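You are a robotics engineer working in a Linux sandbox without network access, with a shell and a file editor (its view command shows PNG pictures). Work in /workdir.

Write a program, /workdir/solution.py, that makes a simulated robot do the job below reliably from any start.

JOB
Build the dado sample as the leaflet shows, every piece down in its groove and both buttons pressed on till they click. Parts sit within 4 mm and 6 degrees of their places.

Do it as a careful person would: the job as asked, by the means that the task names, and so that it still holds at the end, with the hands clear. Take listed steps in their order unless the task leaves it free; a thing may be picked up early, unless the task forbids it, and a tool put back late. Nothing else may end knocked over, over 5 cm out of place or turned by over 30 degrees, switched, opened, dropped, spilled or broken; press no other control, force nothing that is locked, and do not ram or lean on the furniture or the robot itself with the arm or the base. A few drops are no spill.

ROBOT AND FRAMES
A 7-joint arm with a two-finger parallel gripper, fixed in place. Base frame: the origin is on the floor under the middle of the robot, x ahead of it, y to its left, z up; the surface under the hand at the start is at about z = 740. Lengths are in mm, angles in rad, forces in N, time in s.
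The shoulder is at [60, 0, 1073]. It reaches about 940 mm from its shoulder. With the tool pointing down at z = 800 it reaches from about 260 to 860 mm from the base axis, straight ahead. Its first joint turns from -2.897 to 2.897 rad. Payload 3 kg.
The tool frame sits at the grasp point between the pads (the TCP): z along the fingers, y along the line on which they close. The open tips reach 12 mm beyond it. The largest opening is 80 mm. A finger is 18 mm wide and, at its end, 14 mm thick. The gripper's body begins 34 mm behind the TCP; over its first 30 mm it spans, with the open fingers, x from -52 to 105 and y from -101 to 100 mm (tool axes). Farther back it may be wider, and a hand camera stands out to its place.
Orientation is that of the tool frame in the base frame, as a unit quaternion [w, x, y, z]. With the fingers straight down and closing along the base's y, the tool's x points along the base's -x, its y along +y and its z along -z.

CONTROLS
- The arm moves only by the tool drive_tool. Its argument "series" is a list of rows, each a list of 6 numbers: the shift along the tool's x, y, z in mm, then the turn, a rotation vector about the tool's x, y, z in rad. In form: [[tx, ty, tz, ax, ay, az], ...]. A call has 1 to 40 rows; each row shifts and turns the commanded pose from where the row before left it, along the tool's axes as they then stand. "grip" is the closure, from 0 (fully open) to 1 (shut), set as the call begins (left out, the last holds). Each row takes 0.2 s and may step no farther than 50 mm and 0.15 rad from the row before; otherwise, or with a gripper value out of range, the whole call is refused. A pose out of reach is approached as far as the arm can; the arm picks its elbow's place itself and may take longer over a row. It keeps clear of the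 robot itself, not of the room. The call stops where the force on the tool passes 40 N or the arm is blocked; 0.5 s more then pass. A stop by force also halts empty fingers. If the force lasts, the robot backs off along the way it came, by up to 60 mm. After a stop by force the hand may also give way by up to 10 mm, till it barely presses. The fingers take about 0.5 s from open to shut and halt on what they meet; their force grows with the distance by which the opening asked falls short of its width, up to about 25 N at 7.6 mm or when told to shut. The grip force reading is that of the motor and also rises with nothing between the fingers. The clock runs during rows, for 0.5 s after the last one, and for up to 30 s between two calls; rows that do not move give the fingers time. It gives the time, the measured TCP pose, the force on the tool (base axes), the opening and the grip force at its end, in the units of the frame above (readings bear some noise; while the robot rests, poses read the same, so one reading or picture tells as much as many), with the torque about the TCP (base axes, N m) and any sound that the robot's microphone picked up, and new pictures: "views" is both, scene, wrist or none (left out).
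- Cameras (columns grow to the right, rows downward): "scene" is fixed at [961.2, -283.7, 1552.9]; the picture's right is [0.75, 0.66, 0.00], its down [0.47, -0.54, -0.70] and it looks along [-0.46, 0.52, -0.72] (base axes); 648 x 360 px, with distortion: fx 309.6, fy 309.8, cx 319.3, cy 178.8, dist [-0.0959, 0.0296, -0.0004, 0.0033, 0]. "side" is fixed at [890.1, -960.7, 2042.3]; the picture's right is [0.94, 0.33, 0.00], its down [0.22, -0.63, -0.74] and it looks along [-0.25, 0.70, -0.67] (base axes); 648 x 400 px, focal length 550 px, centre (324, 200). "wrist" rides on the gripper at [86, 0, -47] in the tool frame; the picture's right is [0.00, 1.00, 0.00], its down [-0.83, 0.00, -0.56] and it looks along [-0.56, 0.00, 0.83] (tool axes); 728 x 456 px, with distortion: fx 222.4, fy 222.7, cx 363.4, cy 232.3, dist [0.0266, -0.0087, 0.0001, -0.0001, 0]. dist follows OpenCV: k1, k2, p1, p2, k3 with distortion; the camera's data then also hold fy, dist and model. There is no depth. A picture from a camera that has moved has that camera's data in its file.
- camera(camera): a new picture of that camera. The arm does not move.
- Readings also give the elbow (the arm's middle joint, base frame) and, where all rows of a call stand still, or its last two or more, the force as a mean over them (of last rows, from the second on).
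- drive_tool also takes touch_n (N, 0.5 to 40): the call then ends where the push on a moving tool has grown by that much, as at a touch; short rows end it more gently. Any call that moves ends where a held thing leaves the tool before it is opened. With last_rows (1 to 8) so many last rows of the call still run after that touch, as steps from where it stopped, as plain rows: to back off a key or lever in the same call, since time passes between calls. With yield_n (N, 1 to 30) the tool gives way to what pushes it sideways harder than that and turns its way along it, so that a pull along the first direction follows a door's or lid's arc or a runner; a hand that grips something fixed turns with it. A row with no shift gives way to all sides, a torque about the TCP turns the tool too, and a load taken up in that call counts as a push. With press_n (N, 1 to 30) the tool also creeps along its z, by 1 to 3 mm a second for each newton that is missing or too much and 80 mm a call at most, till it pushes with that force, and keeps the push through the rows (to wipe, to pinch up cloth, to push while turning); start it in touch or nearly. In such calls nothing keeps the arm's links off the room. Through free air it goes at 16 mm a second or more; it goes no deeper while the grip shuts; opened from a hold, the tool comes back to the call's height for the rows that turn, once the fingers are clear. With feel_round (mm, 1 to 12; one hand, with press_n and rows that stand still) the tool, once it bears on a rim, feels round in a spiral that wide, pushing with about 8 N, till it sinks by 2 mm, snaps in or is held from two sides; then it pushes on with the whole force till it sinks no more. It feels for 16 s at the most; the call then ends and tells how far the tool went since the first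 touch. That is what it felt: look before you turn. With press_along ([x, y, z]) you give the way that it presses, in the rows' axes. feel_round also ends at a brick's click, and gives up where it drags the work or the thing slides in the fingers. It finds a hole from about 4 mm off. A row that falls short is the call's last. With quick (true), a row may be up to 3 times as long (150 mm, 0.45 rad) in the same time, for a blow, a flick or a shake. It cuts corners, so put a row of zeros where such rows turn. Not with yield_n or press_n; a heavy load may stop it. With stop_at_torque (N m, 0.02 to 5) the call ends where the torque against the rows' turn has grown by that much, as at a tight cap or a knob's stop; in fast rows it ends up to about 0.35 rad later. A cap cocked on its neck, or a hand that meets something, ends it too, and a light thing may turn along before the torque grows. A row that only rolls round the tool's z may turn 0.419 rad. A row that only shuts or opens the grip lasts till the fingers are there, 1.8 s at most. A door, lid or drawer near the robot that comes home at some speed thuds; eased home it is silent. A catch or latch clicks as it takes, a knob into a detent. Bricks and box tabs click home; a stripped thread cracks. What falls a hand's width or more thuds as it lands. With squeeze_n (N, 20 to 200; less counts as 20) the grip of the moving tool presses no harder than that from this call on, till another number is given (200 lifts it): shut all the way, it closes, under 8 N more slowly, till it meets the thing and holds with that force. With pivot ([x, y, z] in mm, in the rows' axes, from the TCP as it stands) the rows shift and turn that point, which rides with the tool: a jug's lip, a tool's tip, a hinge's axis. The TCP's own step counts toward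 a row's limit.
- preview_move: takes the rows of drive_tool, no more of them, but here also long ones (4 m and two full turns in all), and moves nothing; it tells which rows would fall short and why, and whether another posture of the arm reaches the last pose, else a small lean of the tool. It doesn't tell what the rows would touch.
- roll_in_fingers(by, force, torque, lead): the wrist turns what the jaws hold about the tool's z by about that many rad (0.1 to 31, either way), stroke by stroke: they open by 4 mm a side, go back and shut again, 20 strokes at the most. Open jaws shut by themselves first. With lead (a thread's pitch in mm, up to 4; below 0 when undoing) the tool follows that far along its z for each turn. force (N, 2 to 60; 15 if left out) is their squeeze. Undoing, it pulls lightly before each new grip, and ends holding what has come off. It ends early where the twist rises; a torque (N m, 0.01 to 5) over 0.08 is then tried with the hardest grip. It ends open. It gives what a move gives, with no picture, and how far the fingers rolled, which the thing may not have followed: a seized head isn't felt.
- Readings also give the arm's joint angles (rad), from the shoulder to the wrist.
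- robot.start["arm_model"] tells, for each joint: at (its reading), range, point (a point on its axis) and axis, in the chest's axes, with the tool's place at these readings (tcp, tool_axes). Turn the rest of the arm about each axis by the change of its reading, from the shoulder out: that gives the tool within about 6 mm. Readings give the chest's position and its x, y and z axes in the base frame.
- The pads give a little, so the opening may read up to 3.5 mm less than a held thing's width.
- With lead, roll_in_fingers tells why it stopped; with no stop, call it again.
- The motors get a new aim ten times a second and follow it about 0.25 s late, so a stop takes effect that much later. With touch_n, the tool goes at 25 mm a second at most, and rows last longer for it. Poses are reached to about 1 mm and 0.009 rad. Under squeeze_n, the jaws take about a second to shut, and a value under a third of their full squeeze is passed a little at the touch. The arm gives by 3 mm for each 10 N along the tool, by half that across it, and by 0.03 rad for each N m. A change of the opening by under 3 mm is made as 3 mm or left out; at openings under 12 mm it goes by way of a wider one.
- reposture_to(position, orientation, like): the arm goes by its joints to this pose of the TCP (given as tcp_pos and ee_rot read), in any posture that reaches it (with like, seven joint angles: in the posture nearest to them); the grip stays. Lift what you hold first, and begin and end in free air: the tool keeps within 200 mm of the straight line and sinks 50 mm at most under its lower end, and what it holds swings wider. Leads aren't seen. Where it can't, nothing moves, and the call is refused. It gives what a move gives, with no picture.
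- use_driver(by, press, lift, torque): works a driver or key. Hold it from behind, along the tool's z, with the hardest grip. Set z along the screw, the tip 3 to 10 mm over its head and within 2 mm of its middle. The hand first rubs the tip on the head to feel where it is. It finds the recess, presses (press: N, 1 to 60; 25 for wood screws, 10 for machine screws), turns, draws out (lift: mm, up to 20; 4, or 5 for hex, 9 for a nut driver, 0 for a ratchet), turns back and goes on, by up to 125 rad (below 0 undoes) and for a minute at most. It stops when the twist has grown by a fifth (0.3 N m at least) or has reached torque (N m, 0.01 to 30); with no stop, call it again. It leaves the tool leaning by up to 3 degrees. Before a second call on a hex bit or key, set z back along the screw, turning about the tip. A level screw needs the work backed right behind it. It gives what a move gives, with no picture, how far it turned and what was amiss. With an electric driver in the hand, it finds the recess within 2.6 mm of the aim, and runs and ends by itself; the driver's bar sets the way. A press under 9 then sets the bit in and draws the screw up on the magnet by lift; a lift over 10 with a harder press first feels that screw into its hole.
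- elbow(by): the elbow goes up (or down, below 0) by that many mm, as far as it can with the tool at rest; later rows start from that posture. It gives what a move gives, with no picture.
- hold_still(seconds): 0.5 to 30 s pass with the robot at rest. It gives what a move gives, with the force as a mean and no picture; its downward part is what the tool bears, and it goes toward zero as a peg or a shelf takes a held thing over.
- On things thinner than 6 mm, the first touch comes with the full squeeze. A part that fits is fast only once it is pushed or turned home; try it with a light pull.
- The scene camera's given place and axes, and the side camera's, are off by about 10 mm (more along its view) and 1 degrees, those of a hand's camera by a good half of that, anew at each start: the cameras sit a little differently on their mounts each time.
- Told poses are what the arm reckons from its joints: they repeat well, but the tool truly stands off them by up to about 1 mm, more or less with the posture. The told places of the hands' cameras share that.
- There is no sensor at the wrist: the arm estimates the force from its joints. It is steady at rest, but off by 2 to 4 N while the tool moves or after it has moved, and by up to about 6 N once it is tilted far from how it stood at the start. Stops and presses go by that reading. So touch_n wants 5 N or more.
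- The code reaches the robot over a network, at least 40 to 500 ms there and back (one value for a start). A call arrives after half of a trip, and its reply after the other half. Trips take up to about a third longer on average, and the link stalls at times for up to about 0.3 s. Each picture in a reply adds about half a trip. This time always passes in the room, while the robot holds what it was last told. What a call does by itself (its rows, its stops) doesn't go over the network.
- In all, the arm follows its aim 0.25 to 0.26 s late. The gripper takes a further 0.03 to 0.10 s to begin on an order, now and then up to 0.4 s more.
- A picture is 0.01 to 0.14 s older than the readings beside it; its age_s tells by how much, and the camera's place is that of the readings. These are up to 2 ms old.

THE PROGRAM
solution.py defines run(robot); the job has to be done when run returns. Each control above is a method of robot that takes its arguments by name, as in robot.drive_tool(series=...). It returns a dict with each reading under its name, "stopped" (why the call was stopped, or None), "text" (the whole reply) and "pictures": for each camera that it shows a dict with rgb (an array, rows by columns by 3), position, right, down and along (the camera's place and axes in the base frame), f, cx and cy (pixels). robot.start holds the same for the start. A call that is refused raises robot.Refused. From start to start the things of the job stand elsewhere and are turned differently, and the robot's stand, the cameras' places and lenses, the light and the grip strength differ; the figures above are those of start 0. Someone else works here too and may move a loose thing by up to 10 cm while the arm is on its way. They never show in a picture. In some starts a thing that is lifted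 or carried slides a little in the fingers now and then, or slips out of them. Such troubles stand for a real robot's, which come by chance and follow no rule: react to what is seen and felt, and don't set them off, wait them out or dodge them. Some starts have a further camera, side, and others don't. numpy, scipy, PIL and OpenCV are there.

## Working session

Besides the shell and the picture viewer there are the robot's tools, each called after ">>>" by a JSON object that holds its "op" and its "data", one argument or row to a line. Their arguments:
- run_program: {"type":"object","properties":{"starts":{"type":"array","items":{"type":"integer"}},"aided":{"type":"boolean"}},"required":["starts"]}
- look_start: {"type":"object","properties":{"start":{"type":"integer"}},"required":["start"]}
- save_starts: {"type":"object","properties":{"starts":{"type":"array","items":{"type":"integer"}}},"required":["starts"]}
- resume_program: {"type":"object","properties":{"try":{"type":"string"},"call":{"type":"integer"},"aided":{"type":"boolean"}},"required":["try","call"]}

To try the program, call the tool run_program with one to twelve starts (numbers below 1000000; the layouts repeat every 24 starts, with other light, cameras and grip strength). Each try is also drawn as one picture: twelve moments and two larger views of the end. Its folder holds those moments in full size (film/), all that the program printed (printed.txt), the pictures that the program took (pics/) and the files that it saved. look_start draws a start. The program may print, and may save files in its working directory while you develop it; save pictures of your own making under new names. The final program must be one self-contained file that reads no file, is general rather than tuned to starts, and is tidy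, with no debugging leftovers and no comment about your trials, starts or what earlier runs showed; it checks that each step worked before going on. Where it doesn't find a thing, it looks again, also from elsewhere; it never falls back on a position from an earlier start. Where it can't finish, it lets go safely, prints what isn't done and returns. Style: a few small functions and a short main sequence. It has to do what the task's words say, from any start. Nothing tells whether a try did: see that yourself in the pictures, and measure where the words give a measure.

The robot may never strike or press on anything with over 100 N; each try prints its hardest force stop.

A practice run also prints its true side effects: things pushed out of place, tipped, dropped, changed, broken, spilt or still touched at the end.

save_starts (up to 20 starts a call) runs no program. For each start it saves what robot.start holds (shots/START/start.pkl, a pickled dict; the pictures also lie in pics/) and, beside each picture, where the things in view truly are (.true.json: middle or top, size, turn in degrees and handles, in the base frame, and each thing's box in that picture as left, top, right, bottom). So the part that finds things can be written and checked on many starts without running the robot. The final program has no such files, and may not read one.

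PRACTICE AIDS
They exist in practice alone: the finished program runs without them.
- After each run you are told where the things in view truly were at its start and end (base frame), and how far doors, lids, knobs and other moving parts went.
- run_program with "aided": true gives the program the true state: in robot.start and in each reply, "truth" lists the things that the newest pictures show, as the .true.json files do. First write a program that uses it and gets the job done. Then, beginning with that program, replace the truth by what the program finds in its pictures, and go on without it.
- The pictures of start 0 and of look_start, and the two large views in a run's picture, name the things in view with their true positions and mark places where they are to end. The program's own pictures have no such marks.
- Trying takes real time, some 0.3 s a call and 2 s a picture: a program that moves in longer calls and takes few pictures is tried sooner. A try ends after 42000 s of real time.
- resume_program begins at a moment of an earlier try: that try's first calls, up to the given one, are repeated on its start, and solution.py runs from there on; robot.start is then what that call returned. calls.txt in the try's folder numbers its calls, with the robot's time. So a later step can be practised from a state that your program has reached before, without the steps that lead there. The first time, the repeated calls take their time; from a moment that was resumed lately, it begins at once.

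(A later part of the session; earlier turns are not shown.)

View /workdir/v/z.png

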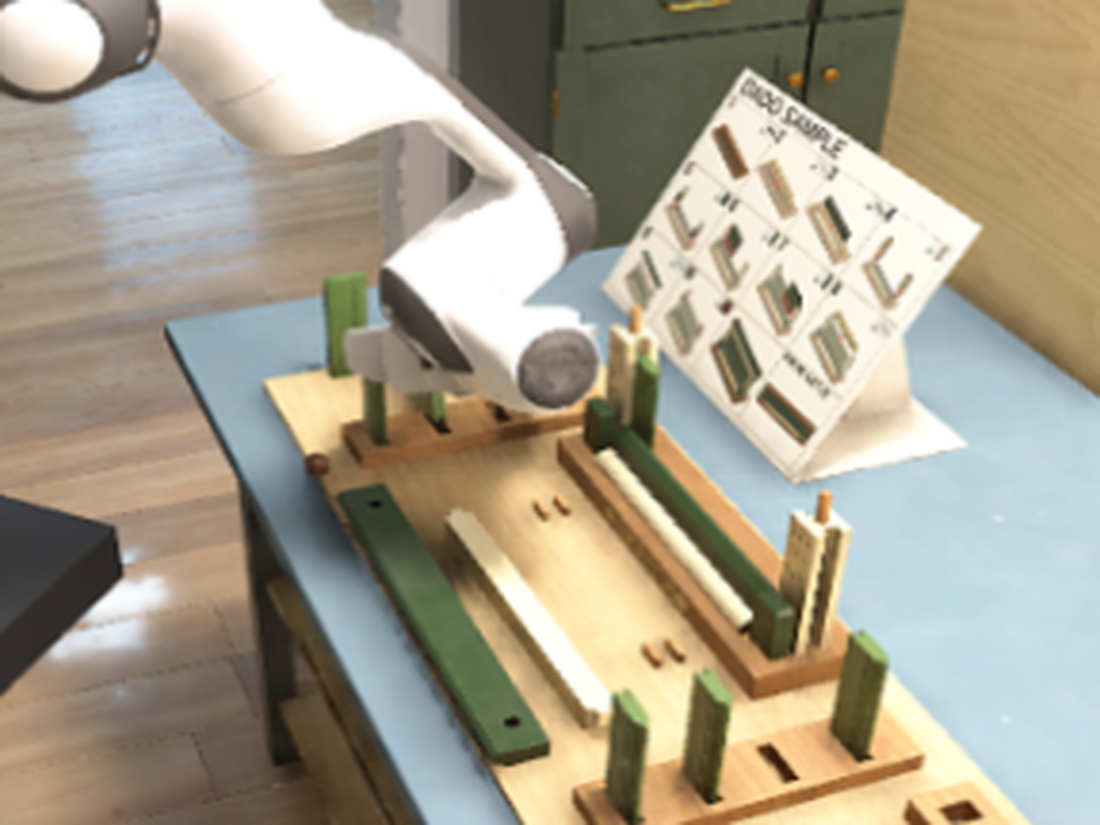

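```bash
cd /workdir; n=$(grep -n "Trying again" runs/043_start59/log.txt | head -1 | cut -d: -f1); grep -n "Trying again" runs/043_start59/log.txt | cut -c1-100; sed -n "$((n-3)),\$p" runs/043_start59/log.txt | grep -v " held \| down \| grip \| base  " | cut -c1-150 | head -120
```

```text
135:Trying again: the held thing left the tool; the commanded pose is now the measured one
202:Trying again: the beadboard doesn't go in
276:Trying again: the beadboard doesn't sit in its place
286:Trying again: a beadboard isn't to be found
 991  854 #71 hover plint 0.47 0.40 [-0.0 -0.0 -0.1|-0 -0 1]
1010  886 #74 locate plint 2.7 @(-357,-282,3) tilt 101 yaw -44 moved 91.3
1020  907 #77 locate plint 2.7 @(-357,-282,4) tilt 101 yaw -45 moved 0.7
1045  934 #80 locate beadb 2.0 @(-265,-200,61) tilt 180 yaw -1 moved 0.4
1061  958 #83 locate beadb 1.7 @(-265,-140,61) tilt 180 yaw 1 moved 0.1
1077  991 #86 locate plint 3.1 @(-357,-282,3) tilt 101 yaw -45 moved 0.4
1078  991    plan plint lean 66/-35 gap 2.0/2.1 at [ 0. -9. 54.] w31 @(156,-27,51) tilt 0 yaw -0
1082  999 #87 hover plint 0.43 0.51 [-0.0 0.1 0.1|-5 1 -8]
1104 1030    peck plint 138 [0. 0.] [-0.0 0.1 140.6|2 -3 -2] -> [-0.1 -0.9 14.4|2 -3 -2] 14.4 False
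1109 1035    peck plint 10 [0. 0.] [-0.1 -0.1 12.6|2 -3 -1] -> [-0.5 -0.3 8.8|2 -3 -1] 8.8 True
1116 1042    peck plint 10 [-0.7  0.1] [-0.9 0.1 12.0|2 -3 -1] -> [-0.3 0.0 8.8|2 -3 -1] 8.9 True
1125 1048    peck plint 10 [0.7 0.5] [0.7 0.8 12.5|2 -3 -1] -> [0.9 1.0 9.5|2 -3 -1] 9.5 True
1133 1058    peck plint 10 [-0.2 -1. ] [-0.4 -1.1 13.1|2 -4 0] -> [-0.4 -0.1 8.6|7 -9 4] 8.8 True
1139 1064    peck plint 10 [-0.6  0.9] [-0.7 0.9 12.3|3 -2 2] -> [-0.8 0.7 9.7|3 -2 2] 9.7 True
1148 1074    peck plint 10 [ 1.2 -0.3] [1.1 -0.3 12.6|2 -2 2] -> [0.4 -0.3 9.0|2 -2 2] 9.0 True
1159 1086    peck plint 10 [-1.2 -0.6] [-1.3 -0.5 12.7|2 -1 2] -> [-0.7 -1.1 0.2|2 -1 2] 0.3 True
1161 1088 #96 after plint None 0.43 [-0.9 0.5 0.2|2 -1 -2] 0.43 0.06 0.17 0.26 base 0.26 [-0.2 0.0 -0.0|0 0 2]
1162 1088    plan beadb lean 0/0 gap 12.0/3.0 at [  4.   0. 118.] w12 @(-126,-0,79) tilt 0 yaw 0
1167 1099 #97 hover beadb 0.39 0.39 [4.6 0.0 0.0|-0 -1 -5]
1183 1122    peck beadb 140 [0. 0.] [-0.2 0.2 143.1|-2 3 -0] -> [-0.2 -0.4 140.0|-2 4 -0] 140.1 True
1193 1134    peck beadb 140 [-0.7  0.1] [-0.8 -0.1 142.9|-1 4 -1] -> [-0.7 -0.6 138.2|-4 5 -1] 138.3 True
1200 1142    peck beadb 140 [0.7 0.5] [0.4 0.6 142.8|-2 3 -1] -> [0.5 0.0 138.3|-5 4 -1] 138.4 True
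1205 1148    peck beadb 140 [-0.2 -1. ] [-0.4 -0.8 142.6|-2 4 -1] -> [-0.5 -1.0 138.5|-3 8 -1] 138.7 True
1213 1157    peck beadb 140 [-0.6  0.9] [-0.9 0.9 143.0|-3 3 -0] -> [-0.6 0.6 138.4|-4 5 -0] 138.6 True
1225 1173    peck beadb 140 [ 1.2 -0.3] [1.0 -0.5 142.9|-3 3 -1] -> [0.9 -1.2 138.6|-5 4 -1] 138.7 True
1241 1192    peck beadb 140 [-1.2 -0.6] [-1.5 -0.4 142.2|-2 4 0] -> [-1.7 -0.7 138.3|-5 5 0] 138.5 True
1256 1212    peck beadb 140 [0.5 1.3] [1.0 1.8 142.7|-2 3 -1] -> [0.6 1.0 138.5|-4 6 -1] 138.6 True
1270 1231    peck beadb 140 [ 0.6 -1.4] [0.4 -1.7 142.1|-2 3 -1] -> [0.4 -2.0 138.8|-5 4 -1] 138.9 True
1277 1238    peck beadb 140 [-1.4  0.7] [-1.4 0.7 142.1|-2 2 -0] -> [-1.3 0.5 139.1|-5 3 -0] 139.2 True
1287 1249    peck beadb 140 [1.6 0.5] [1.3 0.7 142.5|-2 2 -0] -> [1.4 0.6 138.6|-4 6 -0] 138.8 True
1296 1259    peck beadb 140 [-0.9 -1.5] [-1.0 -1.6 142.8|-3 2 -0] -> [-0.9 -2.0 139.2|-6 3 -0] 139.3 True
1304 1269    peck beadb 140 [-0.4  1.8] [-0.6 1.7 142.3|-5 2 -0] -> [-0.5 1.7 138.8|-7 3 -0] 138.9 True
1318 1288    peck beadb 140 [ 1.5 -1.1] [1.3 -0.9 142.9|-5 1 -0] -> [1.1 -1.1 138.8|-7 5 -0] 139.0 True
1333 1299    peck beadb 140 [-1.9 -0.2] [-2.3 -0.2 142.9|-0 -5 -1] -> [-1.4 -0.2 138.8|-3 -4 -1] 138.9 True
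1347 1313    peck beadb 140 [1.3 1.5] [1.2 1.6 143.0|-3 -4 -0] -> [1.3 2.0 138.9|-1 -3 -0] 138.9 True
1354 1322    peck beadb 140 [ 0.1 -2.1] [-0.3 -2.1 142.6|-2 -4 -1] -> [0.1 -2.2 138.9|-2 -4 -1] 139.0 True
Trying again: the beadboard doesn't go in
1369 1342    floor beadb [0.0 0.6 -2.8|4 -3 1] False
1393 1376 #118 locate beadb 2.7 @(131,-150,61) tilt 0 yaw -150 moved 3.7
1394 1376    plan beadb lean 0/0 gap 12.0/3.0 at [  4.   0. 118.] w12 @(-126,-0,79) tilt 0 yaw -0
1398 1385 #119 hover beadb 0.41 0.55 [0.0 -0.3 -0.1|-0 -0 18]
1436 1435    peck beadb 140 [0. 0.] [0.3 -0.6 141.9|-1 -1 4] -> [0.1 -0.5 16.2|-1 -1 2] 16.3 False
1453 1446    peck beadb 12 [0. 0.] [-0.1 -0.0 14.6|-2 -1 -2] -> [0.5 -0.2 0.0|-2 -1 -2] 0.0 True
1455 1448 #122 after beadb None 0.20 [-0.0 -0.0 -0.0|0 -0 0] 0.20 0.17 0.16 0.13 base 0.30 [0.1 -0.1 -0.0|0 0 -1]
1459 1455 #123 after beadb 0 0.46 [-0.2 -0.1 -0.1|-1 2 1] 0.46 0.09 0.08 0.28 base 0.32 [0.8 0.1 -0.0|0 0 -1]
1460 1455    plan beadb lean 0/-0 gap 10.5/7.0 at [ -2.   0. 111.] w12 @(-89,0,79) tilt 0 yaw -0
1463 1462 #124 hover beadb 0.36 0.44 [0.1 0.1 -0.0|0 -0 6]
1491 1500    peck beadb 122 [0. 0.] [-0.6 -0.6 124.4|0 2 -0] -> [-0.6 0.5 16.3|0 2 -0] 16.4 False
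1505 1512    peck beadb 12 [0. 0.] [-0.1 -0.0 14.8|0 2 1] -> [-0.0 0.6 0.1|2 3 1] 0.2 True
1508 1514 #127 after beadb None 0.42 [0.2 0.1 0.0|2 3 8] 0.42 0.39 0.30 0.31 base 0.29 [0.5 -0.2 -0.0|0 0 0]
1508 1514    plan beadb lean 0/-0 gap 12.0/12.0 at [ -2.   0. 111.] w12 @(-54,-0,79) tilt 0 yaw 0
1512 1522 #128 hover beadb 0.40 0.40 [-0.1 -0.0 -0.4|2 -0 8]
1545 1560    peck beadb 122 [0. 0.] [-0.1 -0.2 124.7|0 -4 5] -> [-0.5 -0.2 16.7|0 -4 2] 16.8 False
1561 1569    peck beadb 12 [0. 0.] [-0.1 0.1 14.5|0 -4 2] -> [-0.0 0.4 0.3|0 -4 2] 0.4 True
1563 1572 #131 after beadb None 0.42 [0.0 0.6 0.1|1 2 12] 0.42 0.28 0.32 0.33 base 0.28 [0.4 -0.1 -0.0|0 0 -1]
1564 1572    plan beadb lean 0/0 gap 11.0/10.0 at [ -2.   0. 111.] w12 @(-18,-0,79) tilt 0 yaw -0
1569 1582 #132 hover beadb 0.45 0.45 [3.2 0.0 -0.0|-0 -1 5]
1600 1613    peck beadb 122 [0. 0.] [-0.2 -0.2 124.3|-5 -2 4] -> [0.7 -0.3 16.1|-5 -2 4] 16.1 False
1638 1632    peck beadb 12 [0. 0.] [0.1 0.2 14.6|-1 10 3] -> [0.3 0.4 0.1|-1 10 3] 0.3 True
1641 1635 #135 after beadb None 0.37 [-0.0 -0.0 -0.4|1 -2 2] 0.37 0.12 0.17 0.08 base 0.31 [-0.7 -0.3 -0.0|0 0 -1]
1641 1635    plan beadb lean 0/0 gap 12.0/12.0 at [ -2.   0. 111.] w12 @(17,-0,79) tilt 0 yaw -0
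1645 1641 #136 hover beadb 0.48 0.48 [0.6 -0.2 -0.0|-0 -1 6]
1682 1675    peck beadb 122 [0. 0.] [-0.1 -0.0 124.2|0 -1 -0] -> [0.1 0.2 16.3|0 -1 -2] 16.4 False
1703 1682    peck beadb 12 [0. 0.] [0.1 0.1 14.9|1 -1 -0] -> [-0.1 0.3 0.3|1 -1 2] 0.4 True
1706 1685 #139 after beadb None 0.37 [-0.0 -0.0 -0.4|-0 -2 -3] 0.37 0.13 0.13 0.08 base 0.29 [-1.4 -0.2 -0.0|0 0 0]
1706 1685    plan beadb lean 0/0 gap 12.0/12.0 at [ -2.   0. 111.] w12 @(53,-0,79) tilt 0 yaw 0
1710 1690 #140 hover beadb 0.36 0.45 [0.0 0.0 0.0|-0 -0 -1]
1742 1724    peck beadb 122 [0. 0.] [-0.3 0.3 124.6|3 1 -3] -> [0.3 0.3 16.2|3 1 -3] 16.2 False
1771 1741    peck beadb 12 [0. 0.] [0.1 0.1 14.1|4 0 -1] -> [0.0 -0.2 0.1|4 0 -1] 0.2 True
1774 1744 #143 after beadb None 0.26 [-0.0 -0.1 -0.5|4 -3 0] 0.26 0.15 0.13 0.10 base 0.25 [-1.6 -0.4 -0.0|0 0 -0]
1778 1751 #144 after beadb 0 0.34 [-0.5 0.2 -0.2|-0 -2 1] 0.34 0.05 0.10 0.16 base 0.33 [-0.6 0.1 -0.0|0 -0 -3]
1779 1751    plan beadb lean 0/0 gap 12.0/11.0 at [ -2.   0. 111.] w12 @(89,-0,79) tilt 0 yaw -0
1784 1761 #145 hover beadb 0.47 0.47 [4.0 -0.4 0.0|-1 -2 7]
1822 1788    peck beadb 122 [0. 0.] [-0.1 -0.0 124.7|0 1 -0] -> [1.0 0.5 16.9|2 -9 -2] 17.0 False
1863 1808    peck beadb 12 [0. 0.] [0.1 -0.4 14.7|4 2 -1] -> [-0.2 0.2 -0.3|4 2 -1] -0.2 True
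1867 1811 #148 after beadb None 0.27 [-0.0 -0.1 -0.2|3 -0 1] 0.27 0.17 0.22 0.15 base 0.24 [-1.3 -0.6 -0.0|0 -0 2]
1872 1818 #149 after beadb 0 0.23 [-0.6 -0.1 -0.1|1 -2 0] 0.23 0.05 0.21 0.10 base 0.30 [-1.1 -0.1 -0.0|0 -0 -4]
1874 1822 #150 after beadb 35 0.26 [-0.4 -0.2 0.0|1 -1 1] 0.26 0.05 0.22 0.12 base 0.30 [-0.8 -0.2 -0.0|0 -0 -2]
1878 1828 #151 after beadb -35 0.25 [-0.1 -0.1 -0.2|-1 -7 -5] 0.25 0.08 0.19 0.15 base 0.31 [-1.4 -0.3 -0.0|0 -0 -1]
Trying again: the beadboard doesn't sit in its place
1903 1857 #154 locate beadb 1.1 @(-19,-21,86) tilt 90 yaw 91 moved 110.2
1956 1907    sought beadb 0.8 @(-164,-256,23) tilt 90 yaw -94
1981 1951 #157 locate beadb 1.3 @(-71,-287,9) tilt 92 yaw 65 moved 98.3
2039 2011    sought beadb 0.8 @(88,0,87) tilt 179 yaw 2
2067 2057 #160 locate beadb 1.4 @(87,0,79) tilt 180 yaw -0 moved 8.2
2113 2105    sought beadb 1.0 @(93,4,102) tilt 15 yaw -6
2139 2145 #163 locate beadb 1.3 @(87,-0,79) tilt 180 yaw 1 moved 23.8
Trying again: a beadboard isn't to be found
2197 2215    sought beadb 1.0 @(91,1,79) tilt 180 yaw 6
2222 2256 #166 locate beadb 1.2 @(88,0,79) tilt 180 yaw 2 moved 3.0
2223 2256    plan beadb lean 10/10 gap 12.0/3.6 at [ -3.   0. 111.] w12 @(126,-0,79) tilt 0 yaw -0
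2230 2272 #167 hover beadb 0.28 0.28 [-3.6 0.3 -0.1|-1 -1 28]
2257 2298    peck beadb 140 [0. 0.] [-0.3 -0.1 142.4|-0 -2 -2] -> [-0.6 0.1 138.8|-0 -2 -2] 138.8 True
2279 2318    peck beadb 140 [-0.7  0.1] [-0.6 -0.1 142.5|-0 -2 -3] -> [-1.1 -0.0 138.9|-0 -2 -3] 138.9 True
2298 2331    peck beadb 140 [0.7 0.5] [0.6 0.6 142.6|0 -2 -2] -> [0.1 0.7 139.0|0 -2 -2] 139.0 True
2317 2344    peck beadb 140 [-0.2 -1. ] [-0.2 -0.9 142.7|0 -3 -3] -> [-0.5 -1.0 138.9|0 -3 -3] 139.0 True
2333 2356    peck beadb 140 [-0.6  0.9] [-0.8 1.2 142.8|1 -3 -3] -> [-1.1 1.9 139.0|1 -3 -3] 139.0 True
2348 2366    peck beadb 140 [ 1.2 -0.3] [1.1 -0.4 142.9|0 -3 -3] -> [0.7 -0.0 139.0|0 -3 -3] 139.1 True
2360 2373    peck beadb 140 [-1.2 -0.6] [-1.7 -0.5 142.6|1 -3 -3] -> [-1.2 -0.4 126.7|1 -3 -3] 126.8 False
2400 2390    peck beadb 122 [-1.2 -0.6] [-1.1 -0.5 124.5|1 -4 -2] -> [-1.9 -1.0 17.2|1 -4 -2] 17.3 False
2425 2399    peck beadb 12 [-1.2 -0.6] [-1.0 -0.8 15.0|-1 1 -2] -> [-0.9 -0.6 -1.1|0 -1 -2] -1.1 False
2430 2402 #177 after beadb None 0.04 [0.0 0.1 8.0|-3 0 1] 0.00 -0.02 -0.02 0.04 base 0.28 [-0.3 -0.3 0.0|0 -0 -1]
2434 2408 #178 after beadb 0 0.32 [0.7 0.1 -0.3|1 2 0] 0.32 0.11 0.06 0.13 base 0.29 [-0.9 -0.2 0.0|0 -0 -3]
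2434 2408    plan top r lean 0/0 gap 12.0/6.0 at [55.  0. 24.] w24 @(-1,-0,144) tilt 0 yaw 180
2438 2415 #179 hover top r 0.32 0.35 [-0.1 0.1 0.1|0 -0 -1]
2465 2445    peck top r 28 [0. 0.] [-0.1 -0.2 30.8|2 0 2] -> [0.6 -0.0 19.5|2 -1 2] 19.7 False
2486 2458    peck top r 14 [0. 0.] [-0.1 -0.1 16.0|4 -2 2] -> [-0.6 -0.7 1.0|-2 13 3] 2.7 True
2499 2470 #184 after top r 0 0.35 [0.2 -0.8 -0.1|-13 -0 3] 0.35 0.11 0.11 0.06 base 0.29 [-0.1 0.2 0.0|0 -0 -0]
2511 2488 #187 locate chair 2.6 @(-56,-263,8) tilt 1 yaw 176 moved 0.4
2511 2488    plan chair lean -1/0 gap 4.2/12.0 at [-0. -5. 18.] w46 @(-0,-5,167) tilt 0 yaw -0
2515 2494 #188 hover chair 0.42 0.35 [0.1 -0.2 0.7|-19 3 -0]
2548 2524    peck chair 28 [0. 0.] [-0.1 -0.1 30.3|4 -1 -1] -> [-0.2 -0.1 0.3|4 -0 -0] 0.4 True
2557 2534 #191 after chair 0 0.47 [0.2 0.7 0.1|-15 -2 -2] 0.47 0.16 0.17 0.14 base 0.27 [-0.0 0.5 0.0|0 -0 -0]
2569 2552 #194 locate butto 3.1 @(-414,-115,9) tilt 0 yaw 95 moved 1.6
2570 2552    plan butto lean 0/0 gap 5.0/5.0 at [ 0.  0. 17.] w22 @(-156,0,185) tilt 0 yaw 90
2573 2558 #195 hover butto 0.37 0.19 [-0.0 0.2 0.1|0 0 -5]
2601 2590    peck butto 10 [0. 0.] [-0.2 0.0 12.8|-5 1 -3] -> [0.1 0.0 1.6|-5 1 -3] 1.7 True
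2612 2601    press  15 [0.1 1.2 -3.2|-6 1 1] [-0.4, -1.2, 2.8] None
2632 2616    press  26 [-0.4 1.4 -2.0|-6 -3 1] [-0.5, 0.8, 3.0] snap
2646 2635 #199 locate butto 3.4 @(-282,-295,-3) tilt 180 yaw 111 moved 2.6
```

```bash
cd /workdir && for d in runs/03[0-9]_* runs/04*; do f=$d/log.txt; [ -f $f ] || continue; grep -n "doesn't sit in" $f | cut -d: -f1 | while read n; do echo "== $d"; sed -n "$((n-6)),$((n+8))p" $f | grep " after \| locate \| sought \| peck " | grep -v XXX | cut -c1-125 | head -8; done; done | head -170
```

```text
== runs/032_start46
 484  144    peck shoe  5 [0.7 0.5] [0.7 0.3 7.5|1 4 0] -> [0.9 0.0 -0.6|2 5 0] 0.1 True
 496  156 #14 after shoe  0 0.56 [0.0 -0.5 2.2|-373 -3 -6] 0.31 0.30 0.23 0.31 0.07 0.56 base 0.35 [0.1 0.2 -0.0|-0 -0 -2]
 498  160 #15 after shoe  35 0.49 [-0.2 0.9 9.2|-2 4 4] 0.49 0.26 0.25 0.49 0.04 0.42 base 0.36 [0.0 0.1 -0.0|-0 -0 -1]
 501  165 #16 after shoe  -35 0.59 [0.3 -0.6 2.5|-368 -2 -5] 0.54 0.31 0.20 0.27 0.36 0.59 base 0.32 [0.0 0.1 -0.0|-0 -0 -2]
 527  198 #21 locate shoe  1.9 @(1,-33,35) tilt 0 yaw -0 moved 0.7
== runs/043_start59
1863 1808    peck beadb 12 [0. 0.] [0.1 -0.4 14.7|4 2 -1] -> [-0.2 0.2 -0.3|4 2 -1] -0.2 True
1867 1811 #148 after beadb None 0.27 [-0.0 -0.1 -0.2|3 -0 1] 0.27 0.17 0.22 0.15 base 0.24 [-1.3 -0.6 -0.0|0 -0 2]
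1872 1818 #149 after beadb 0 0.23 [-0.6 -0.1 -0.1|1 -2 0] 0.23 0.05 0.21 0.10 base 0.30 [-1.1 -0.1 -0.0|0 -0 -4]
1874 1822 #150 after beadb 35 0.26 [-0.4 -0.2 0.0|1 -1 1] 0.26 0.05 0.22 0.12 base 0.30 [-0.8 -0.2 -0.0|0 -0 -2]
1878 1828 #151 after beadb -35 0.25 [-0.1 -0.1 -0.2|-1 -7 -5] 0.25 0.08 0.19 0.15 base 0.31 [-1.4 -0.3 -0.0|0 -0 -1]
1903 1857 #154 locate beadb 1.1 @(-19,-21,86) tilt 90 yaw 91 moved 110.2
1956 1907    sought beadb 0.8 @(-164,-256,23) tilt 90 yaw -94
1981 1951 #157 locate beadb 1.3 @(-71,-287,9) tilt 92 yaw 65 moved 98.3
== runs/043_start68
1215 1145    peck beadb 12 [0. 0.] [-0.1 -0.1 14.6|-3 0 1] -> [-0.1 0.0 -1.0|-1 3 1] -1.0 True
1218 1147 #79 after beadb None 0.27 [-0.1 -0.0 -0.3|0 -2 2] 0.27 0.12 0.21 0.10 base 0.27 [0.2 0.3 -0.0|0 -0 0]
1222 1156 #80 after beadb 0 0.25 [-0.9 -0.2 0.0|0 -3 -0] 0.25 0.06 0.19 0.09 base 0.31 [-0.5 0.2 -0.0|0 -0 -2]
1225 1161 #81 after beadb 35 0.24 [-0.7 -0.2 -0.0|1 -2 0] 0.24 0.06 0.19 0.09 base 0.31 [-0.5 0.0 -0.0|0 -0 -1]
1229 1168 #82 after beadb -35 0.28 [-0.3 0.1 -0.3|1 -2 -2] 0.28 0.06 0.16 0.18 base 0.29 [-1.3 -0.0 0.0|0 -0 -2]
1255 1201 #85 locate beadb 1.6 @(87,-0,79) tilt 180 yaw 1 moved 3.0
```

```bash
cd /workdir && cat src/h_bench.py
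```

```text
# ---------------------------------------------------------------- what is on the table

LIKELY, SURE = 1.5, 2.2


def lattice(span, pitch):
    """A level grid of points over (x0, x1, y0, y1)."""
    x, y = np.meshgrid(np.arange(span[0], span[1], pitch), np.arange(span[2], span[3], pitch))
    return np.stack([x, y, 0.0 * x], -1)


class Part:
    """A part and its pose, the pictures that show it there, how often it was found there, and tool poses that missed it."""

    def __init__(self, kind, pose=None):
        self.kind, self.pose, self.seated, self.pictures, self.checked, self.misses = kind, pose, False, [], 0, []

    @property
    def body(self):
        return self.kind.shape, self.pose

    @property
    def middle(self):
        return apply(self.pose, self.kind.shape.middle)

    @property
    def boxes(self):
        return self.kind.shape.bulk.at(self.pose).grown(6 * (self.kind is LEAFLET))


def board_colour(kit, pictures):
    """The colour of the board's brighter half. Its share of green is taken from those pixels that aren't clipped."""
    board = apply(kit, lattice(BOARD_SPAN, 20).reshape(-1, 3))
    colours = np.concatenate([sample(p.smooth, px[seen]) for p in pictures for px, seen in [p.project(board)]])
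    bright, unclipped = (c[c.sum(1) > np.median(c.sum(1))] for c in (colours, colours[colours.max(1) < 245]))
    r, _, b = np.median(bright, 0)
    return np.array([r, np.median(unclipped[:, 1] * np.cbrt((r / unclipped[:, 0]) ** 2 * b / unclipped[:, 2])) - 2, b])


class Bench:
    """The kit, the leaflet and the parts, as far as they have been found, and snags: room where something was in the way."""

    def __init__(self, kit, pictures):
        self.kit, self.base, self.parts, self.snags = kit, kit, [], []
        self.board_colour = board_colour(kit, pictures)

    def loose(self, *but):
        return [p for p in self.parts if p.pose is not None and p.kind is not LEAFLET and not p.seated and p not in but]

    def solids(self, *but):
        """Colours and boxes of all that is known."""
        fixed = [("blue", Boxes.of([TABLE_SPAN])), ("board", BOARD.solid), ("wood", FITTINGS.bulk.take(FITTINGS.bulk.c[:, 2] > 0))]
        return [(colour, boxes.at(self.kit)) for colour, boxes in fixed] + [("wood", BASE.solid.at(self.base))] + [
            (p.kind.colour, p.boxes) for p in self.parts if p not in but and p.pose is not None]

    def boxes(self, *but):
        return Boxes.join(boxes for _, boxes in self.solids(*but))

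    def register(self, picture, near_base, held):
        """The correction to a picture's place that the kit's edges in it call for.

        The base lies loose: near it, its own edges count most, and it is followed in pictures with nothing held before it.
        """
        seated = [part for part in self.parts if part.seated]
        hiders = Boxes.join([self.boxes(), held.boxes.grown(3) if held else NOTHING])
        view = picture, [(FITTINGS, self.kit)], [(BASE, self.base), *(part.body for part in seated)], hiders
        slack = (1 if held else 2) if near_base else 1e-3
        near = register(*view, 1e-3, (4, 3, 2, 1.5))
        wide = max((register(*view, slack, (*first, 4, 3, 2, 1.5, 1.5)) for first in ((8, 6), (12, 12, 8, 8, 6, 6, 4))), key=lambda fit: fit[0])
        _, common, own = wide if wide[0] > max(0.15, near[0] - 0.02) else near
        self.merit, self.own = _, inv(self.base) @ own @ self.base  # DEV
        if held:
            return inv(common @ own)
        self.base = own @ self.base
        for part in seated:
            part.pose = own @ part.pose
        return inv(common)

    def spots(self, kind):
        """Points over which such a thing may be: the leaflet stands behind the board, and no part under it."""
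        spots = lattice((*TABLE_SPAN[:2], 130, 400) if kind is LEAFLET else (*TABLE_SPAN[:3], 280), 6)
        spots = apply(self.kit, spots.reshape(-1, 3))
        for part in self.parts:
            if part.kind is LEAFLET and kind is not LEAFLET and part.pose is not None:
                x, y, _ = apply(inv(part.pose @ frame(rot=LEAFLET.faces[0].T)), spots).T
                spots = spots[(np.abs(x) > 270) | (y < 0)]
        return spots


def ground(boxes, points):
    """The height of what lies under each point."""
    start, way = boxes.local(points * (1, 1, 0) + 2000 * Z), 1e-9 - boxes.R[:, 2]
    enter, leave = (-start / way - boxes.h / np.abs(way)).max(2), (-start / way + boxes.h / np.abs(way)).min(2)
    return np.where(enter < leave, 2000 - enter, TABLE_Z).max(1)


def ramp(value, zero, one):
    return np.clip((value - zero) / (one - zero), 0, 1)


def colour_classes(picture, board):
    """How much each pixel looks like each colour, judged against the board's so that the light drops out."""
    r, g, b = np.moveaxis(np.log((picture.smooth + 8) / (board + 8)).astype(np.float32), 2, 0)
    cool, light = b - r, (r + g + b) / 3
    green = (g - r - cool / 3) * ramp(picture.smooth[..., 0], 252, 240)  # says nothing where the red is clipped
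    blue = ramp(cool - np.maximum(light, 0), 0.38, 0.48) * ramp(green, 0.2, 0.14)
    pale = ramp(np.abs(green), 0.09, 0.05) * (1 - blue) * ramp(light, -1.4, -1.0)
    return {"blue": blue, "paper": pale, "cream": pale, "white": pale * ramp(cool, 0.1, 0.25) * ramp(light, -0.6, -0.3),
            "green": np.maximum(ramp(green, 0.04, 0.1) * ramp(light, 0.1, -0.2) * (1 - blue),
                                ramp(green, -0.03, 0.04) * ramp(light, -0.8, -1.1)),
            "red": ramp(green, -0.04, -0.09) * ramp(light, -0.2, -0.5)}


def edge_field(picture, mask):
    """Edge strength with the doubled angle of the edge's normal within a mask, spread over a few pixels."""
    dx, dy = (cv2.Sobel(picture.smooth, cv2.CV_32F, *order) / 8 for order in ((1, 0), (0, 1)))
    field = np.dstack([(dx * dx - dy * dy).sum(2), (2 * dx * dy).sum(2)])
    faint = (0.05 * picture.smooth.mean(2) + 3) ** 2
    return cv2.GaussianBlur(field * (mask / (np.linalg.norm(field, axis=2) + faint))[..., None], (0, 0), 1.5)


def straight_edges(picture, mask):
    """The eye and the rays through both ends of each straight edge that lies mostly within the mask."""
    lines = cv2.createLineSegmentDetector().detect(cv2.cvtColor(picture.rgb, cv2.COLOR_RGB2GRAY))[0]
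    ends = np.zeros((1, 2, 2)) if lines is None else lines.reshape(-1, 2, 2).astype(float)
    along = np.einsum("kj,nji->nki", np.linspace((0.9, 0.1), (0.1, 0.9), 7), ends)
    rows = np.concatenate([np.tile(picture.pose[:3, 3], (len(ends), 1, 1)), picture.rays(ends)], 1)
    return rows[sample(mask.astype(np.float32), along).mean(1) > 0.6]


class Clues:
    """What some pictures say for and against a part standing somewhere, beside all that is known."""

    def __init__(self, bench, part, pictures, *ignored):
        self.kind, self.shape, self.pictures, self.views, self.lines = part.kind, part.kind.shape, pictures, [], []
        solids, colour = bench.solids(part, *ignored), part.kind.colour
        for picture in pictures:
            depth, number = picture.render(Boxes.join([boxes for _, boxes in solids] + [picture.blockers]))
            names = np.array([name for name, boxes in solids for _ in boxes.c] + ["?"] * (len(picture.blockers.c) + 1))
            classes, printed = colour_classes(picture, bench.board_colour), (names == "paper")[number // 3]
            alike = np.isin(names, ("?", colour, "wood") + ("board",) * (colour == "cream"))[number // 3]
            merit = np.where(alike, 0.2 + 0.5 * classes["white"] * (colour == "cream"), 1)
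            plain = (ndimage.maximum_filter(number, 4) == ndimage.minimum_filter(number, 4)) & ~printed
            merit = (classes[colour] * (1 + merit) - 1).astype(np.float32)
            self.views.append((picture, depth * ~printed, merit, edge_field(picture, plain)))
            self.lines.append(straight_edges(picture, plain & (number >= 0) & ndimage.maximum_filter(classes[colour] > 0.5, 5)))
        self.rng = np.random.default_rng(len(pictures))
        inside = self.rng.uniform(self.shape.low, self.shape.high, (2000, 3))
        self.inside = inside[self.shape.bulk.depth(inside) < -0.5][:32]
        odds = self.shape.crease * (np.abs(self.shape.ways) @ self.shape.size) ** -0.4
        self.rim = self.rng.choice(len(odds), 90, p=odds / odds.sum())
        self.cage = Shape([np.outer(self.shape.size / 2 + 3, (-1, 1))], pitch=self.shape.size.sum() / 12)

    @staticmethod
    def _in_sight(picture, depth, points):
        px, seen = picture.project(points)
        column, row = np.moveaxis(px.astype(int) * seen[..., None], -1, 0)
        to_eye = picture.pose[:3, 3].astype(points.dtype) - points
        return px, seen & (np.einsum("...i,...i", to_eye, to_eye) < (depth[row, column] + 3) ** 2), to_eye

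    def colour(self, points):
        """From -1 (the wrong colour in all pictures, or in none of them) to 1 for each point."""
        total, count = 0, 0
        for picture, depth, merit, _ in self.views:
            px, seen, _ = self._in_sight(picture, depth, points)
            total, count = total + seen * sample(merit, px), count + seen
        return np.where(count > 0, total / (0.8 * count + 0.2 * len(self.views)), -1)

    def edges(self, R, middles, rim):
        """How well these edge points lie on edges that nothing known accounts for."""
        shape, total, count = self.shape, 0, 0
        offsets, ways, *faces = ((v[rim] @ R.transpose(0, 2, 1)).astype(np.float32) for v in (
            shape.points - shape.middle, shape.ways, shape.face_a, shape.face_b))
        points = offsets + middles[:, None].astype(np.float32)
        for picture, depth, _, field in self.views:
            px, seen, to_eye = self._in_sight(picture, depth, points)
            seen &= np.maximum(*(np.einsum("...i,...i", face, to_eye) for face in faces)) > 0
            (u, v), (c, s) = (np.moveaxis(a, 2, 0) for a in (picture.project(points + ways)[0] - px, sample(field, px)))
            total += (seen * (c * (v * v - u * u) - 2 * s * u * v) / (u * u + v * v + 1e-6)).mean(1)
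            count += seen.mean(1)
        return total / (0.8 * count + 0.12 * len(self.views))

    def spill(self, R, middles):
        """How much of the part's colour is left over just outside its outline."""
        cage, spills = self.cage, []
        offsets, *faces = (v @ R.transpose(0, 2, 1) for v in (cage.points, cage.face_a, cage.face_b))
        for picture, depth, merit, _ in self.views:
            px, seen, to_eye = self._in_sight(picture, depth + 20, (offsets + middles[:, None]).astype(np.float32))
            seen &= np.multiply(*(np.einsum("...i,...i", face, to_eye) for face in faces)) < 0
            spills.append((seen * ramp(sample(merit, px), 0.25, 1)).sum(1) / (seen.sum(1) + 1))
        return np.mean(spills, 0)

    def score(self, R, middles, share=1.0):
        """How well the part would fit with these turns and middles, judged by a share of its points."""
        inside = (self.inside[:int(32 * share)] - self.shape.middle) @ R.transpose(0, 2, 1) + middles[:, None]
        colour = self.colour(inside.astype(np.float32)).mean(1)
        score = colour + 3 * self.edges(R, middles, self.rim[:int(90 * share)])
        score += 2 * self.kind.round * np.minimum(colour + 0.1, 0)  # a rim seen from the side fits any straight edge
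        return score - 2 * self.spill(R, middles) if share == 1 and self.kind is not LEAFLET else score


def yawed(angles, R):
    return Rotation.from_rotvec(np.outer(angles, Z)).as_matrix() @ R


def guesses_by_colour(bench, part, clues, spots, count):
    """Random resting poses (turns and middles) over those spots where the part's colour is seen."""
    faces, under = np.array(part.kind.faces), ground(bench.boxes(part), spots)
    middles = np.concatenate([np.c_[spots[:, :2], under + height] for height in np.abs(faces[:, 2]) @ part.kind.shape.size / 2])
    odds = np.exp(5 * clues.colour(middles))
    drawn = clues.rng.choice(len(middles), count, p=odds / odds.sum())
    return yawed(clues.rng.uniform(0, 2 * np.pi, count), faces[drawn // len(spots)]), middles[drawn]


def some_lines(clues, count):
    """Random straight edges, long ones more often: the eye, the rays through the ends, and a ray somewhere between them."""
    lines = np.concatenate(clues.lines)
    odds = np.linalg.norm(lines[:, 1] - lines[:, 2], axis=1) ** 1.5
    drawn = clues.rng.choice(len(lines), count, p=odds / odds.sum()) if len(lines) else []
    eye, first, last = lines[drawn].transpose(1, 0, 2)
    return eye, first, last, first + (last - first) * clues.rng.uniform(0, 1, (len(eye), 1))


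def guesses_by_lines(bench, part, clues, count):
    """Random poses flat on the board or the table that put one of the part's edges on a straight edge in a picture."""
    shape, rng, (eye, first, last, ray) = part.kind.shape, clues.rng, some_lines(clues, count)
    R, k = rng.choice(part.kind.faces, len(eye)), rng.choice(np.flatnonzero(shape.crease), len(eye))
    way, normal = np.einsum("nij,nj->ni", R, shape.ways[k]), np.cross(first, last)
    yaw = np.arctan2(normal[:, 0], -normal[:, 1]) - np.arctan2(way[:, 1], way[:, 0]) + np.pi * rng.integers(2, size=len(eye))
    R = yawed(np.where(np.abs(way[:, 2]) < 0.9, yaw, rng.uniform(0, 2 * np.pi, len(eye))), R)
    offset = np.einsum("nij,nj->ni", R, shape.points[k] - shape.middle)
    z = bench.kit[2, 3] - BOARD_THICK * rng.integers(2, size=len(eye)) + np.abs(R[:, 2]) @ shape.size / 2
    return R, eye + ray * ((z + offset[:, 2] - eye[:, 2]) / ray[:, 2])[:, None] - offset


def guesses_in_space(part, clues, count):
    """Random poses, tilted any way, that put one of the part's edges on a straight edge that two pictures show."""
    shape, (eye, *ends, ray), (other_eye, first, last, _) = part.kind.shape, some_lines(clues, count), some_lines(clues, count)
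    normal = unit(np.cross(first, last))
    point = eye + ray * ((normal * (other_eye - eye)).sum(1) / ((normal * ray).sum(1) + 1e-9))[:, None]
    way = np.cross(unit(np.cross(*ends)), normal)
    met = (np.cross(first, point - other_eye) * np.cross(point - other_eye, last)).sum(1) > 0
    met &= (np.abs(point[:, 2] - TABLE_Z - 80) < 85) & (np.linalg.norm(way, axis=1) > 0.1) & (part.kind is not LEAFLET)
    k = clues.rng.choice(np.flatnonzero(shape.crease), met.sum())
    own, seen = (np.stack([a, b, np.cross(a, b)], 2) for a in (shape.ways[k], unit(way[met]))
                 for b in [unit(np.cross(a, clues.rng.normal(size=a.shape)))])
    R = seen @ own.transpose(0, 2, 1)
    return R, point[met] - np.einsum("nij,nj->ni", R, shape.points[k] - shape.middle)


def candidates(bench, part, clues, spots):
    """The likeliest poses of a part that rests over one of the spots, bred from random ones."""
    shape, rng, loose = part.kind.shape, clues.rng, part.kind is not LEAFLET  # the leaflet stands on the table, facing the front
    R, middles = map(np.concatenate, zip(guesses_by_colour(bench, part, clues, spots, 12000),
                                         guesses_by_lines(bench, part, clues, 24000), guesses_in_space(part, clues, 400000)))
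    likely = cKDTree(spots[:, :2]).query(middles[:, :2], distance_upper_bound=10)[0] < 10
    likely &= (R[:, :, 0] @ bench.kit[:3, 0] > 0.8) | loose
    R, middles = R[likely][:50000], middles[likely][:50000]
    best = np.argsort(-clues.score(R, middles, 0.2))[:4000]
    R, middles = R[best], middles[best]
    score, size = clues.score(R, middles), shape.size / 2

    def traits():
        return np.c_[middles, 70 * (R[:, :, 2] if part.kind.round else R.reshape(-1, 9))]
    for keep, step in ((300, 4), (200, 3), (150, 3), (100, 2), (80, 2), (60, 1.5), (40, 1), (30, 0.7)):
        parents = np.repeat(fittest(traits(), score, keep, 4), 8)
        turn = rng.normal(0, step / np.sqrt((size ** 2).sum() - size ** 2), (len(parents), 3))
        shift = R[parents] @ rng.normal(0, step * (0.5 + size / 50), (len(parents), 3))[..., None]
        young = R[parents] @ Rotation.from_rotvec(turn).as_matrix(), middles[parents] + shift[..., 0] * (1, 1, 0.6 * loose)
        R, middles = np.concatenate([R, young[0]]), np.concatenate([middles, young[1]])
        score = np.r_[score, clues.score(*young)]
    chosen = dict.fromkeys(fittest(traits(), score, 4, 1) + fittest(middles, score, 3, 1))
    return [frame(middles[k], R[k]) @ frame(-shape.middle) for k in chosen]


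def fittest(middles, score, count, crowd=8):
    """The best, but no more than a crowd of them close together."""
    chosen = []
    for k in np.argsort(-score):
        if (np.abs(middles[chosen] - middles[k]).max(1) < 25).sum() < crowd:
            chosen.append(k)
        if len(chosen) == count:
            break
    return chosen


def levelled(kind, pose, boxes):
    """The nearest pose in which such a part rests flat on the boxes, or down in a rack."""
    shape, up = kind.shape, max((face[2] for face in kind.faces + kind.ends), key=lambda up: up @ pose[2, :3])
    lean, middle = np.cross(pose[:3, :3] @ up, Z), apply(pose, shape.middle)
    lean *= np.arcsin(min(1, np.linalg.norm(lean))) / (np.linalg.norm(lean) + 1e-9)
    flat = frame(middle, lean) @ frame(rot=pose[:3, :3]) @ frame(-shape.middle)
    floor = ground(boxes, middle[None])[0]
    return shifted(flat, Z * min((floor, min(floor, TABLE_Z + BOARD_THICK)) - apply(flat, shape.corners)[:, 2].min(), key=abs))


def shown(shape, pose, pictures, hiders):
    """How well the shape's edges show in the pictures: about 0.2 by chance and 0.6 where it is."""
    weights = support([(shape, pose)], pictures, hiders)
    return weights.sum() / (len(weights) + 30)


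def fitted(bench, part, pose, pictures, reaches):
    """How well the part shows once laid on the pictures' edges, and its pose then: flat, if that does about as well."""
    shape, hiders = part.kind.shape, bench.boxes(part)

    def laid(pose, spread):
        pose = align([(shape, pose)], pictures, hiders, frame(apply(pose, shape.middle)), spread, reaches) @ pose
        return shown(shape, pose, pictures, hiders), pose
    merit, free = laid(pose, (5, 5, 5, 0.1, 0.1, 0.1))
    uneven = np.ptp(ground(hiders, apply(free, shape.corners))) > 1
    flats = [(levelled(part.kind, T, hiders), T) for T in (pose, free)]
    fits = [laid(flat, (5, 5, 0.2, 2e-4, 2e-4, 0.1)) for flat, T in flats if part.kind.same(flat, T, 7, min(60, 515 / shape.size.min()))]
    trust = 0.5 if len(pictures) == 1 else 0.9 if uneven else 0.75
    return max([(trust * merit, free), *fits], key=lambda fit: fit[0])


def ways_round(bench, part, pose, pictures):
    """The best of the fits of the part turned each way in which it fills about the same room; upright, if in doubt."""
    fits = [fitted(bench, part, pose @ flip, pictures, (5, 3, 2, 1.5)) for flip in part.kind.flips]
    return max(fits, key=lambda fit: fit[0] * (1.1 if fit[1][2, 2] > 0.9 else 1))


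def judged(bench, part, pose, clues):
    """How sure it is that the part is near this pose (about 1 for a chance likeness, 3 for the part), and its best pose."""
    shape = part.kind.shape
    slides = np.outer(np.linspace(-0.4, 0.4, 81), shape.size * (shape.size == shape.size.max()))
    pose = fitted(bench, part, pose, clues.pictures, (8, 6, 4, 3, 2))[1]
    scores = clues.score(np.tile(pose[:3, :3], (len(slides), 1, 1)), apply(pose, shape.middle + slides))
    merit, pose = ways_round(bench, part, pose @ frame(slides[scores.argmax()]), clues.pictures)
    others = bench.boxes(part)
    gap = others.depth(apply(pose, shape.corners)).min() if part.kind.round else shape.bulk.at(pose).gap(others)
    sunk, afloat = max(0, -2 - gap), np.clip(gap - 6, 0, 10)
    return clues.score(pose[None, :3, :3], apply(pose, shape.middle[None]))[0] + 2 * merit - 0.2 * sunk - 0.1 * afloat, pose


def search(bench, part, pictures, spots, rounds):
    """How sure the part's likeliest pose is, and that pose: where it is thought to be, or else over one of the spots."""
    clues = Clues(bench, part, pictures)
    found = [] if part.pose is None else [judged(bench, part, part.pose, clues)]
    for _ in range(rounds):
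        if any(sure > SURE for sure, _ in found) or not len(spots):
            break
        for pose in candidates(bench, part, clues, spots):
            found.append(judged(bench, part, pose, clues))
            spots = spots[np.abs(spots - apply(pose, part.kind.shape.middle))[:, :2].max(1) > 25]
    return max(found, key=lambda one: one[0])


def seek(bench, part, pictures):
    """Searches the whole table for a lost part; if need be, also where a smaller one may have been mistaken for a piece of it."""
    kind, others = part.kind, copy.copy(bench)
    sure, part.pose = search(bench, part, pictures, bench.spots(kind), 5)
    smaller = [p for p in bench.loose() if p.kind.colour == kind.colour and p.kind.shape.size.max() < kind.shape.size.max()]
    if sure < LIKELY and smaller:
        others.parts = [p for p in bench.parts if p not in smaller]
        sure, pose = search(others, part, pictures, bench.spots(kind), 3)
        if sure > SURE:
            part.pose = pose
            for mistaken in [p for p in smaller if p.boxes.gap(part.boxes) < -4]:
                mistaken.pose, mistaken.checked = None, 0
                seek(bench, mistaken, pictures)
    part.pictures = pictures
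    bench.sure = sure  # DEV


Fit = namedtuple("Fit", "score level merit pose")  # level: how well those edges show that tell the part's height


def in_hand(bench, part, picture, slack):
    """How well a held part shows, and its pose: about part.pose, unless it shows clearly better as slid between the pads."""
    shape, tool, hiders = part.kind.shape, picture.tool, bench.boxes(part)
    clues = Clues(bench, part, [picture], *(p for p in bench.parts if p.kind is LEAFLET))

    def laid(pose, slack, first=(8, 6, 4)):
        spread = (slack, 0.2, slack, 0.002, 0.007 * slack + 0.015 * part.kind.long, 0.002)
        pose = align([(shape, pose)], [picture], hiders, tool, spread, (*first, 4, 3, 3, 2, 1.5)) @ pose
        _, weights, _, push = Edges(picture, [(shape, pose)], hiders).measure(np.eye(4), 2.5)
        merit, level = weights.sum() / (len(weights) + 30), weights @ np.abs(push[:, 2]) / (np.abs(push[:, 2]).sum() + 10)
        return Fit(merit + 0.1 * clues.score(pose[None, :3, :3], apply(pose, shape.middle[None]))[0], level, merit, pose)
    in_sight, in_all = (len(Edges(picture, [part.body], boxes).points) for boxes in (hiders, NOTHING))
    if in_sight < 0.6 * in_all:
        bench.note = 'hidden'  # DEV
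        return 0, part.pose
    size = clues.rng.choice((0.2, 1, 1), (9000, 1))
    pitch = Rotation.from_rotvec(clues.rng.normal(0, 0.13 * size) * tool[:3, 1]).as_matrix()
    shift = (clues.rng.normal(0, 5, (9000, 3)) * (1, 0, 1) * clues.rng.permutation(size)) @ tool[:3, :3].T
    R, middles = pitch @ part.pose[:3, :3], pitch @ (part.middle - tool[:3, 3]) + tool[:3, 3] + shift
    likeliest = np.argsort(-clues.score(R, middles, 0.5))[:400]
    likeliest = likeliest[fittest(middles[likeliest] * 10, clues.score(R[likeliest], middles[likeliest]), 8, 2)]
    best = laid(part.pose, slack)
    sunk = max((laid(shifted(part.pose, -by * Z), 0.8, ()) for by in range(2, 22, 2)), key=lambda fit: fit.level + fit.score)
    slid = max((laid(frame(middles[k], R[k]) @ frame(-shape.middle), 2.5) for k in likeliest), key=lambda fit: fit.level + fit.score)
    bench.note = ' '.join('%.2f/%.2f/%.2f' % fit[:3] for fit in (best, sunk, slid)) + ' %.1f ' % (part.pose - sunk.pose)[2, 3] + delta(np.eye(4), inv(tool) @ slid.pose @ inv(part.pose) @ tool)  # DEV
    if sunk.level > best.level + 0.12 and sunk.score > best.score:
        best = sunk
    doubt = 0.12 + np.radians(apart(slid.pose, part.pose)[1]) * (not part.kind.long)  # a short part's pitch hardly shows
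    if slid.score > best.score + doubt and slid.level > best.level and slid.merit > 0.32:
        best = slid
    return best.merit, best.pose
```

```bash
cd /workdir && cat sh.py | head -30; S=4 C=2 W=70 python sh.py 043_start68:80 043_start68:80:none 043_start59:149 043_start59:149:none; grep -h " after beadb 0 " runs/04[03]_*/log.txt | awk '{print $7}' | sort -n | awk '{a[NR]=$1} END {print NR, a[1],a[2],a[3],a[4],a[5],a[int(NR*.1)],a[int(NR*.25)],a[int(NR/2)]}'
```

```text
from rec import *
# sh.py run:idx[:what] ...   optional env S (scale), W (half window round the part)
ims=[]
for a in sys.argv[1:]:
    run,i,*w=a.split(':');r=records(run)[int(i)];p,b,part=unpack(r);W=int(os.environ.get('W',0))
    box=around(p,part.middle,W) if W else None
    if w and w[0]=='all': im=show(r,box,float(os.environ.get('S',1)),'all')
    else: im=overlay(p,None if w else [part.body],box,float(os.environ.get('S',1)),b.boxes(part).grown(-.3))
    cv2.putText(im,a,(4,14),0,.5,(0,255,255));ims.append(im)
mont(ims,cols=int(os.environ.get('C',2)))
53 0.23 0.25 0.25 0.25 0.26 0.26 0.31 0.36
```

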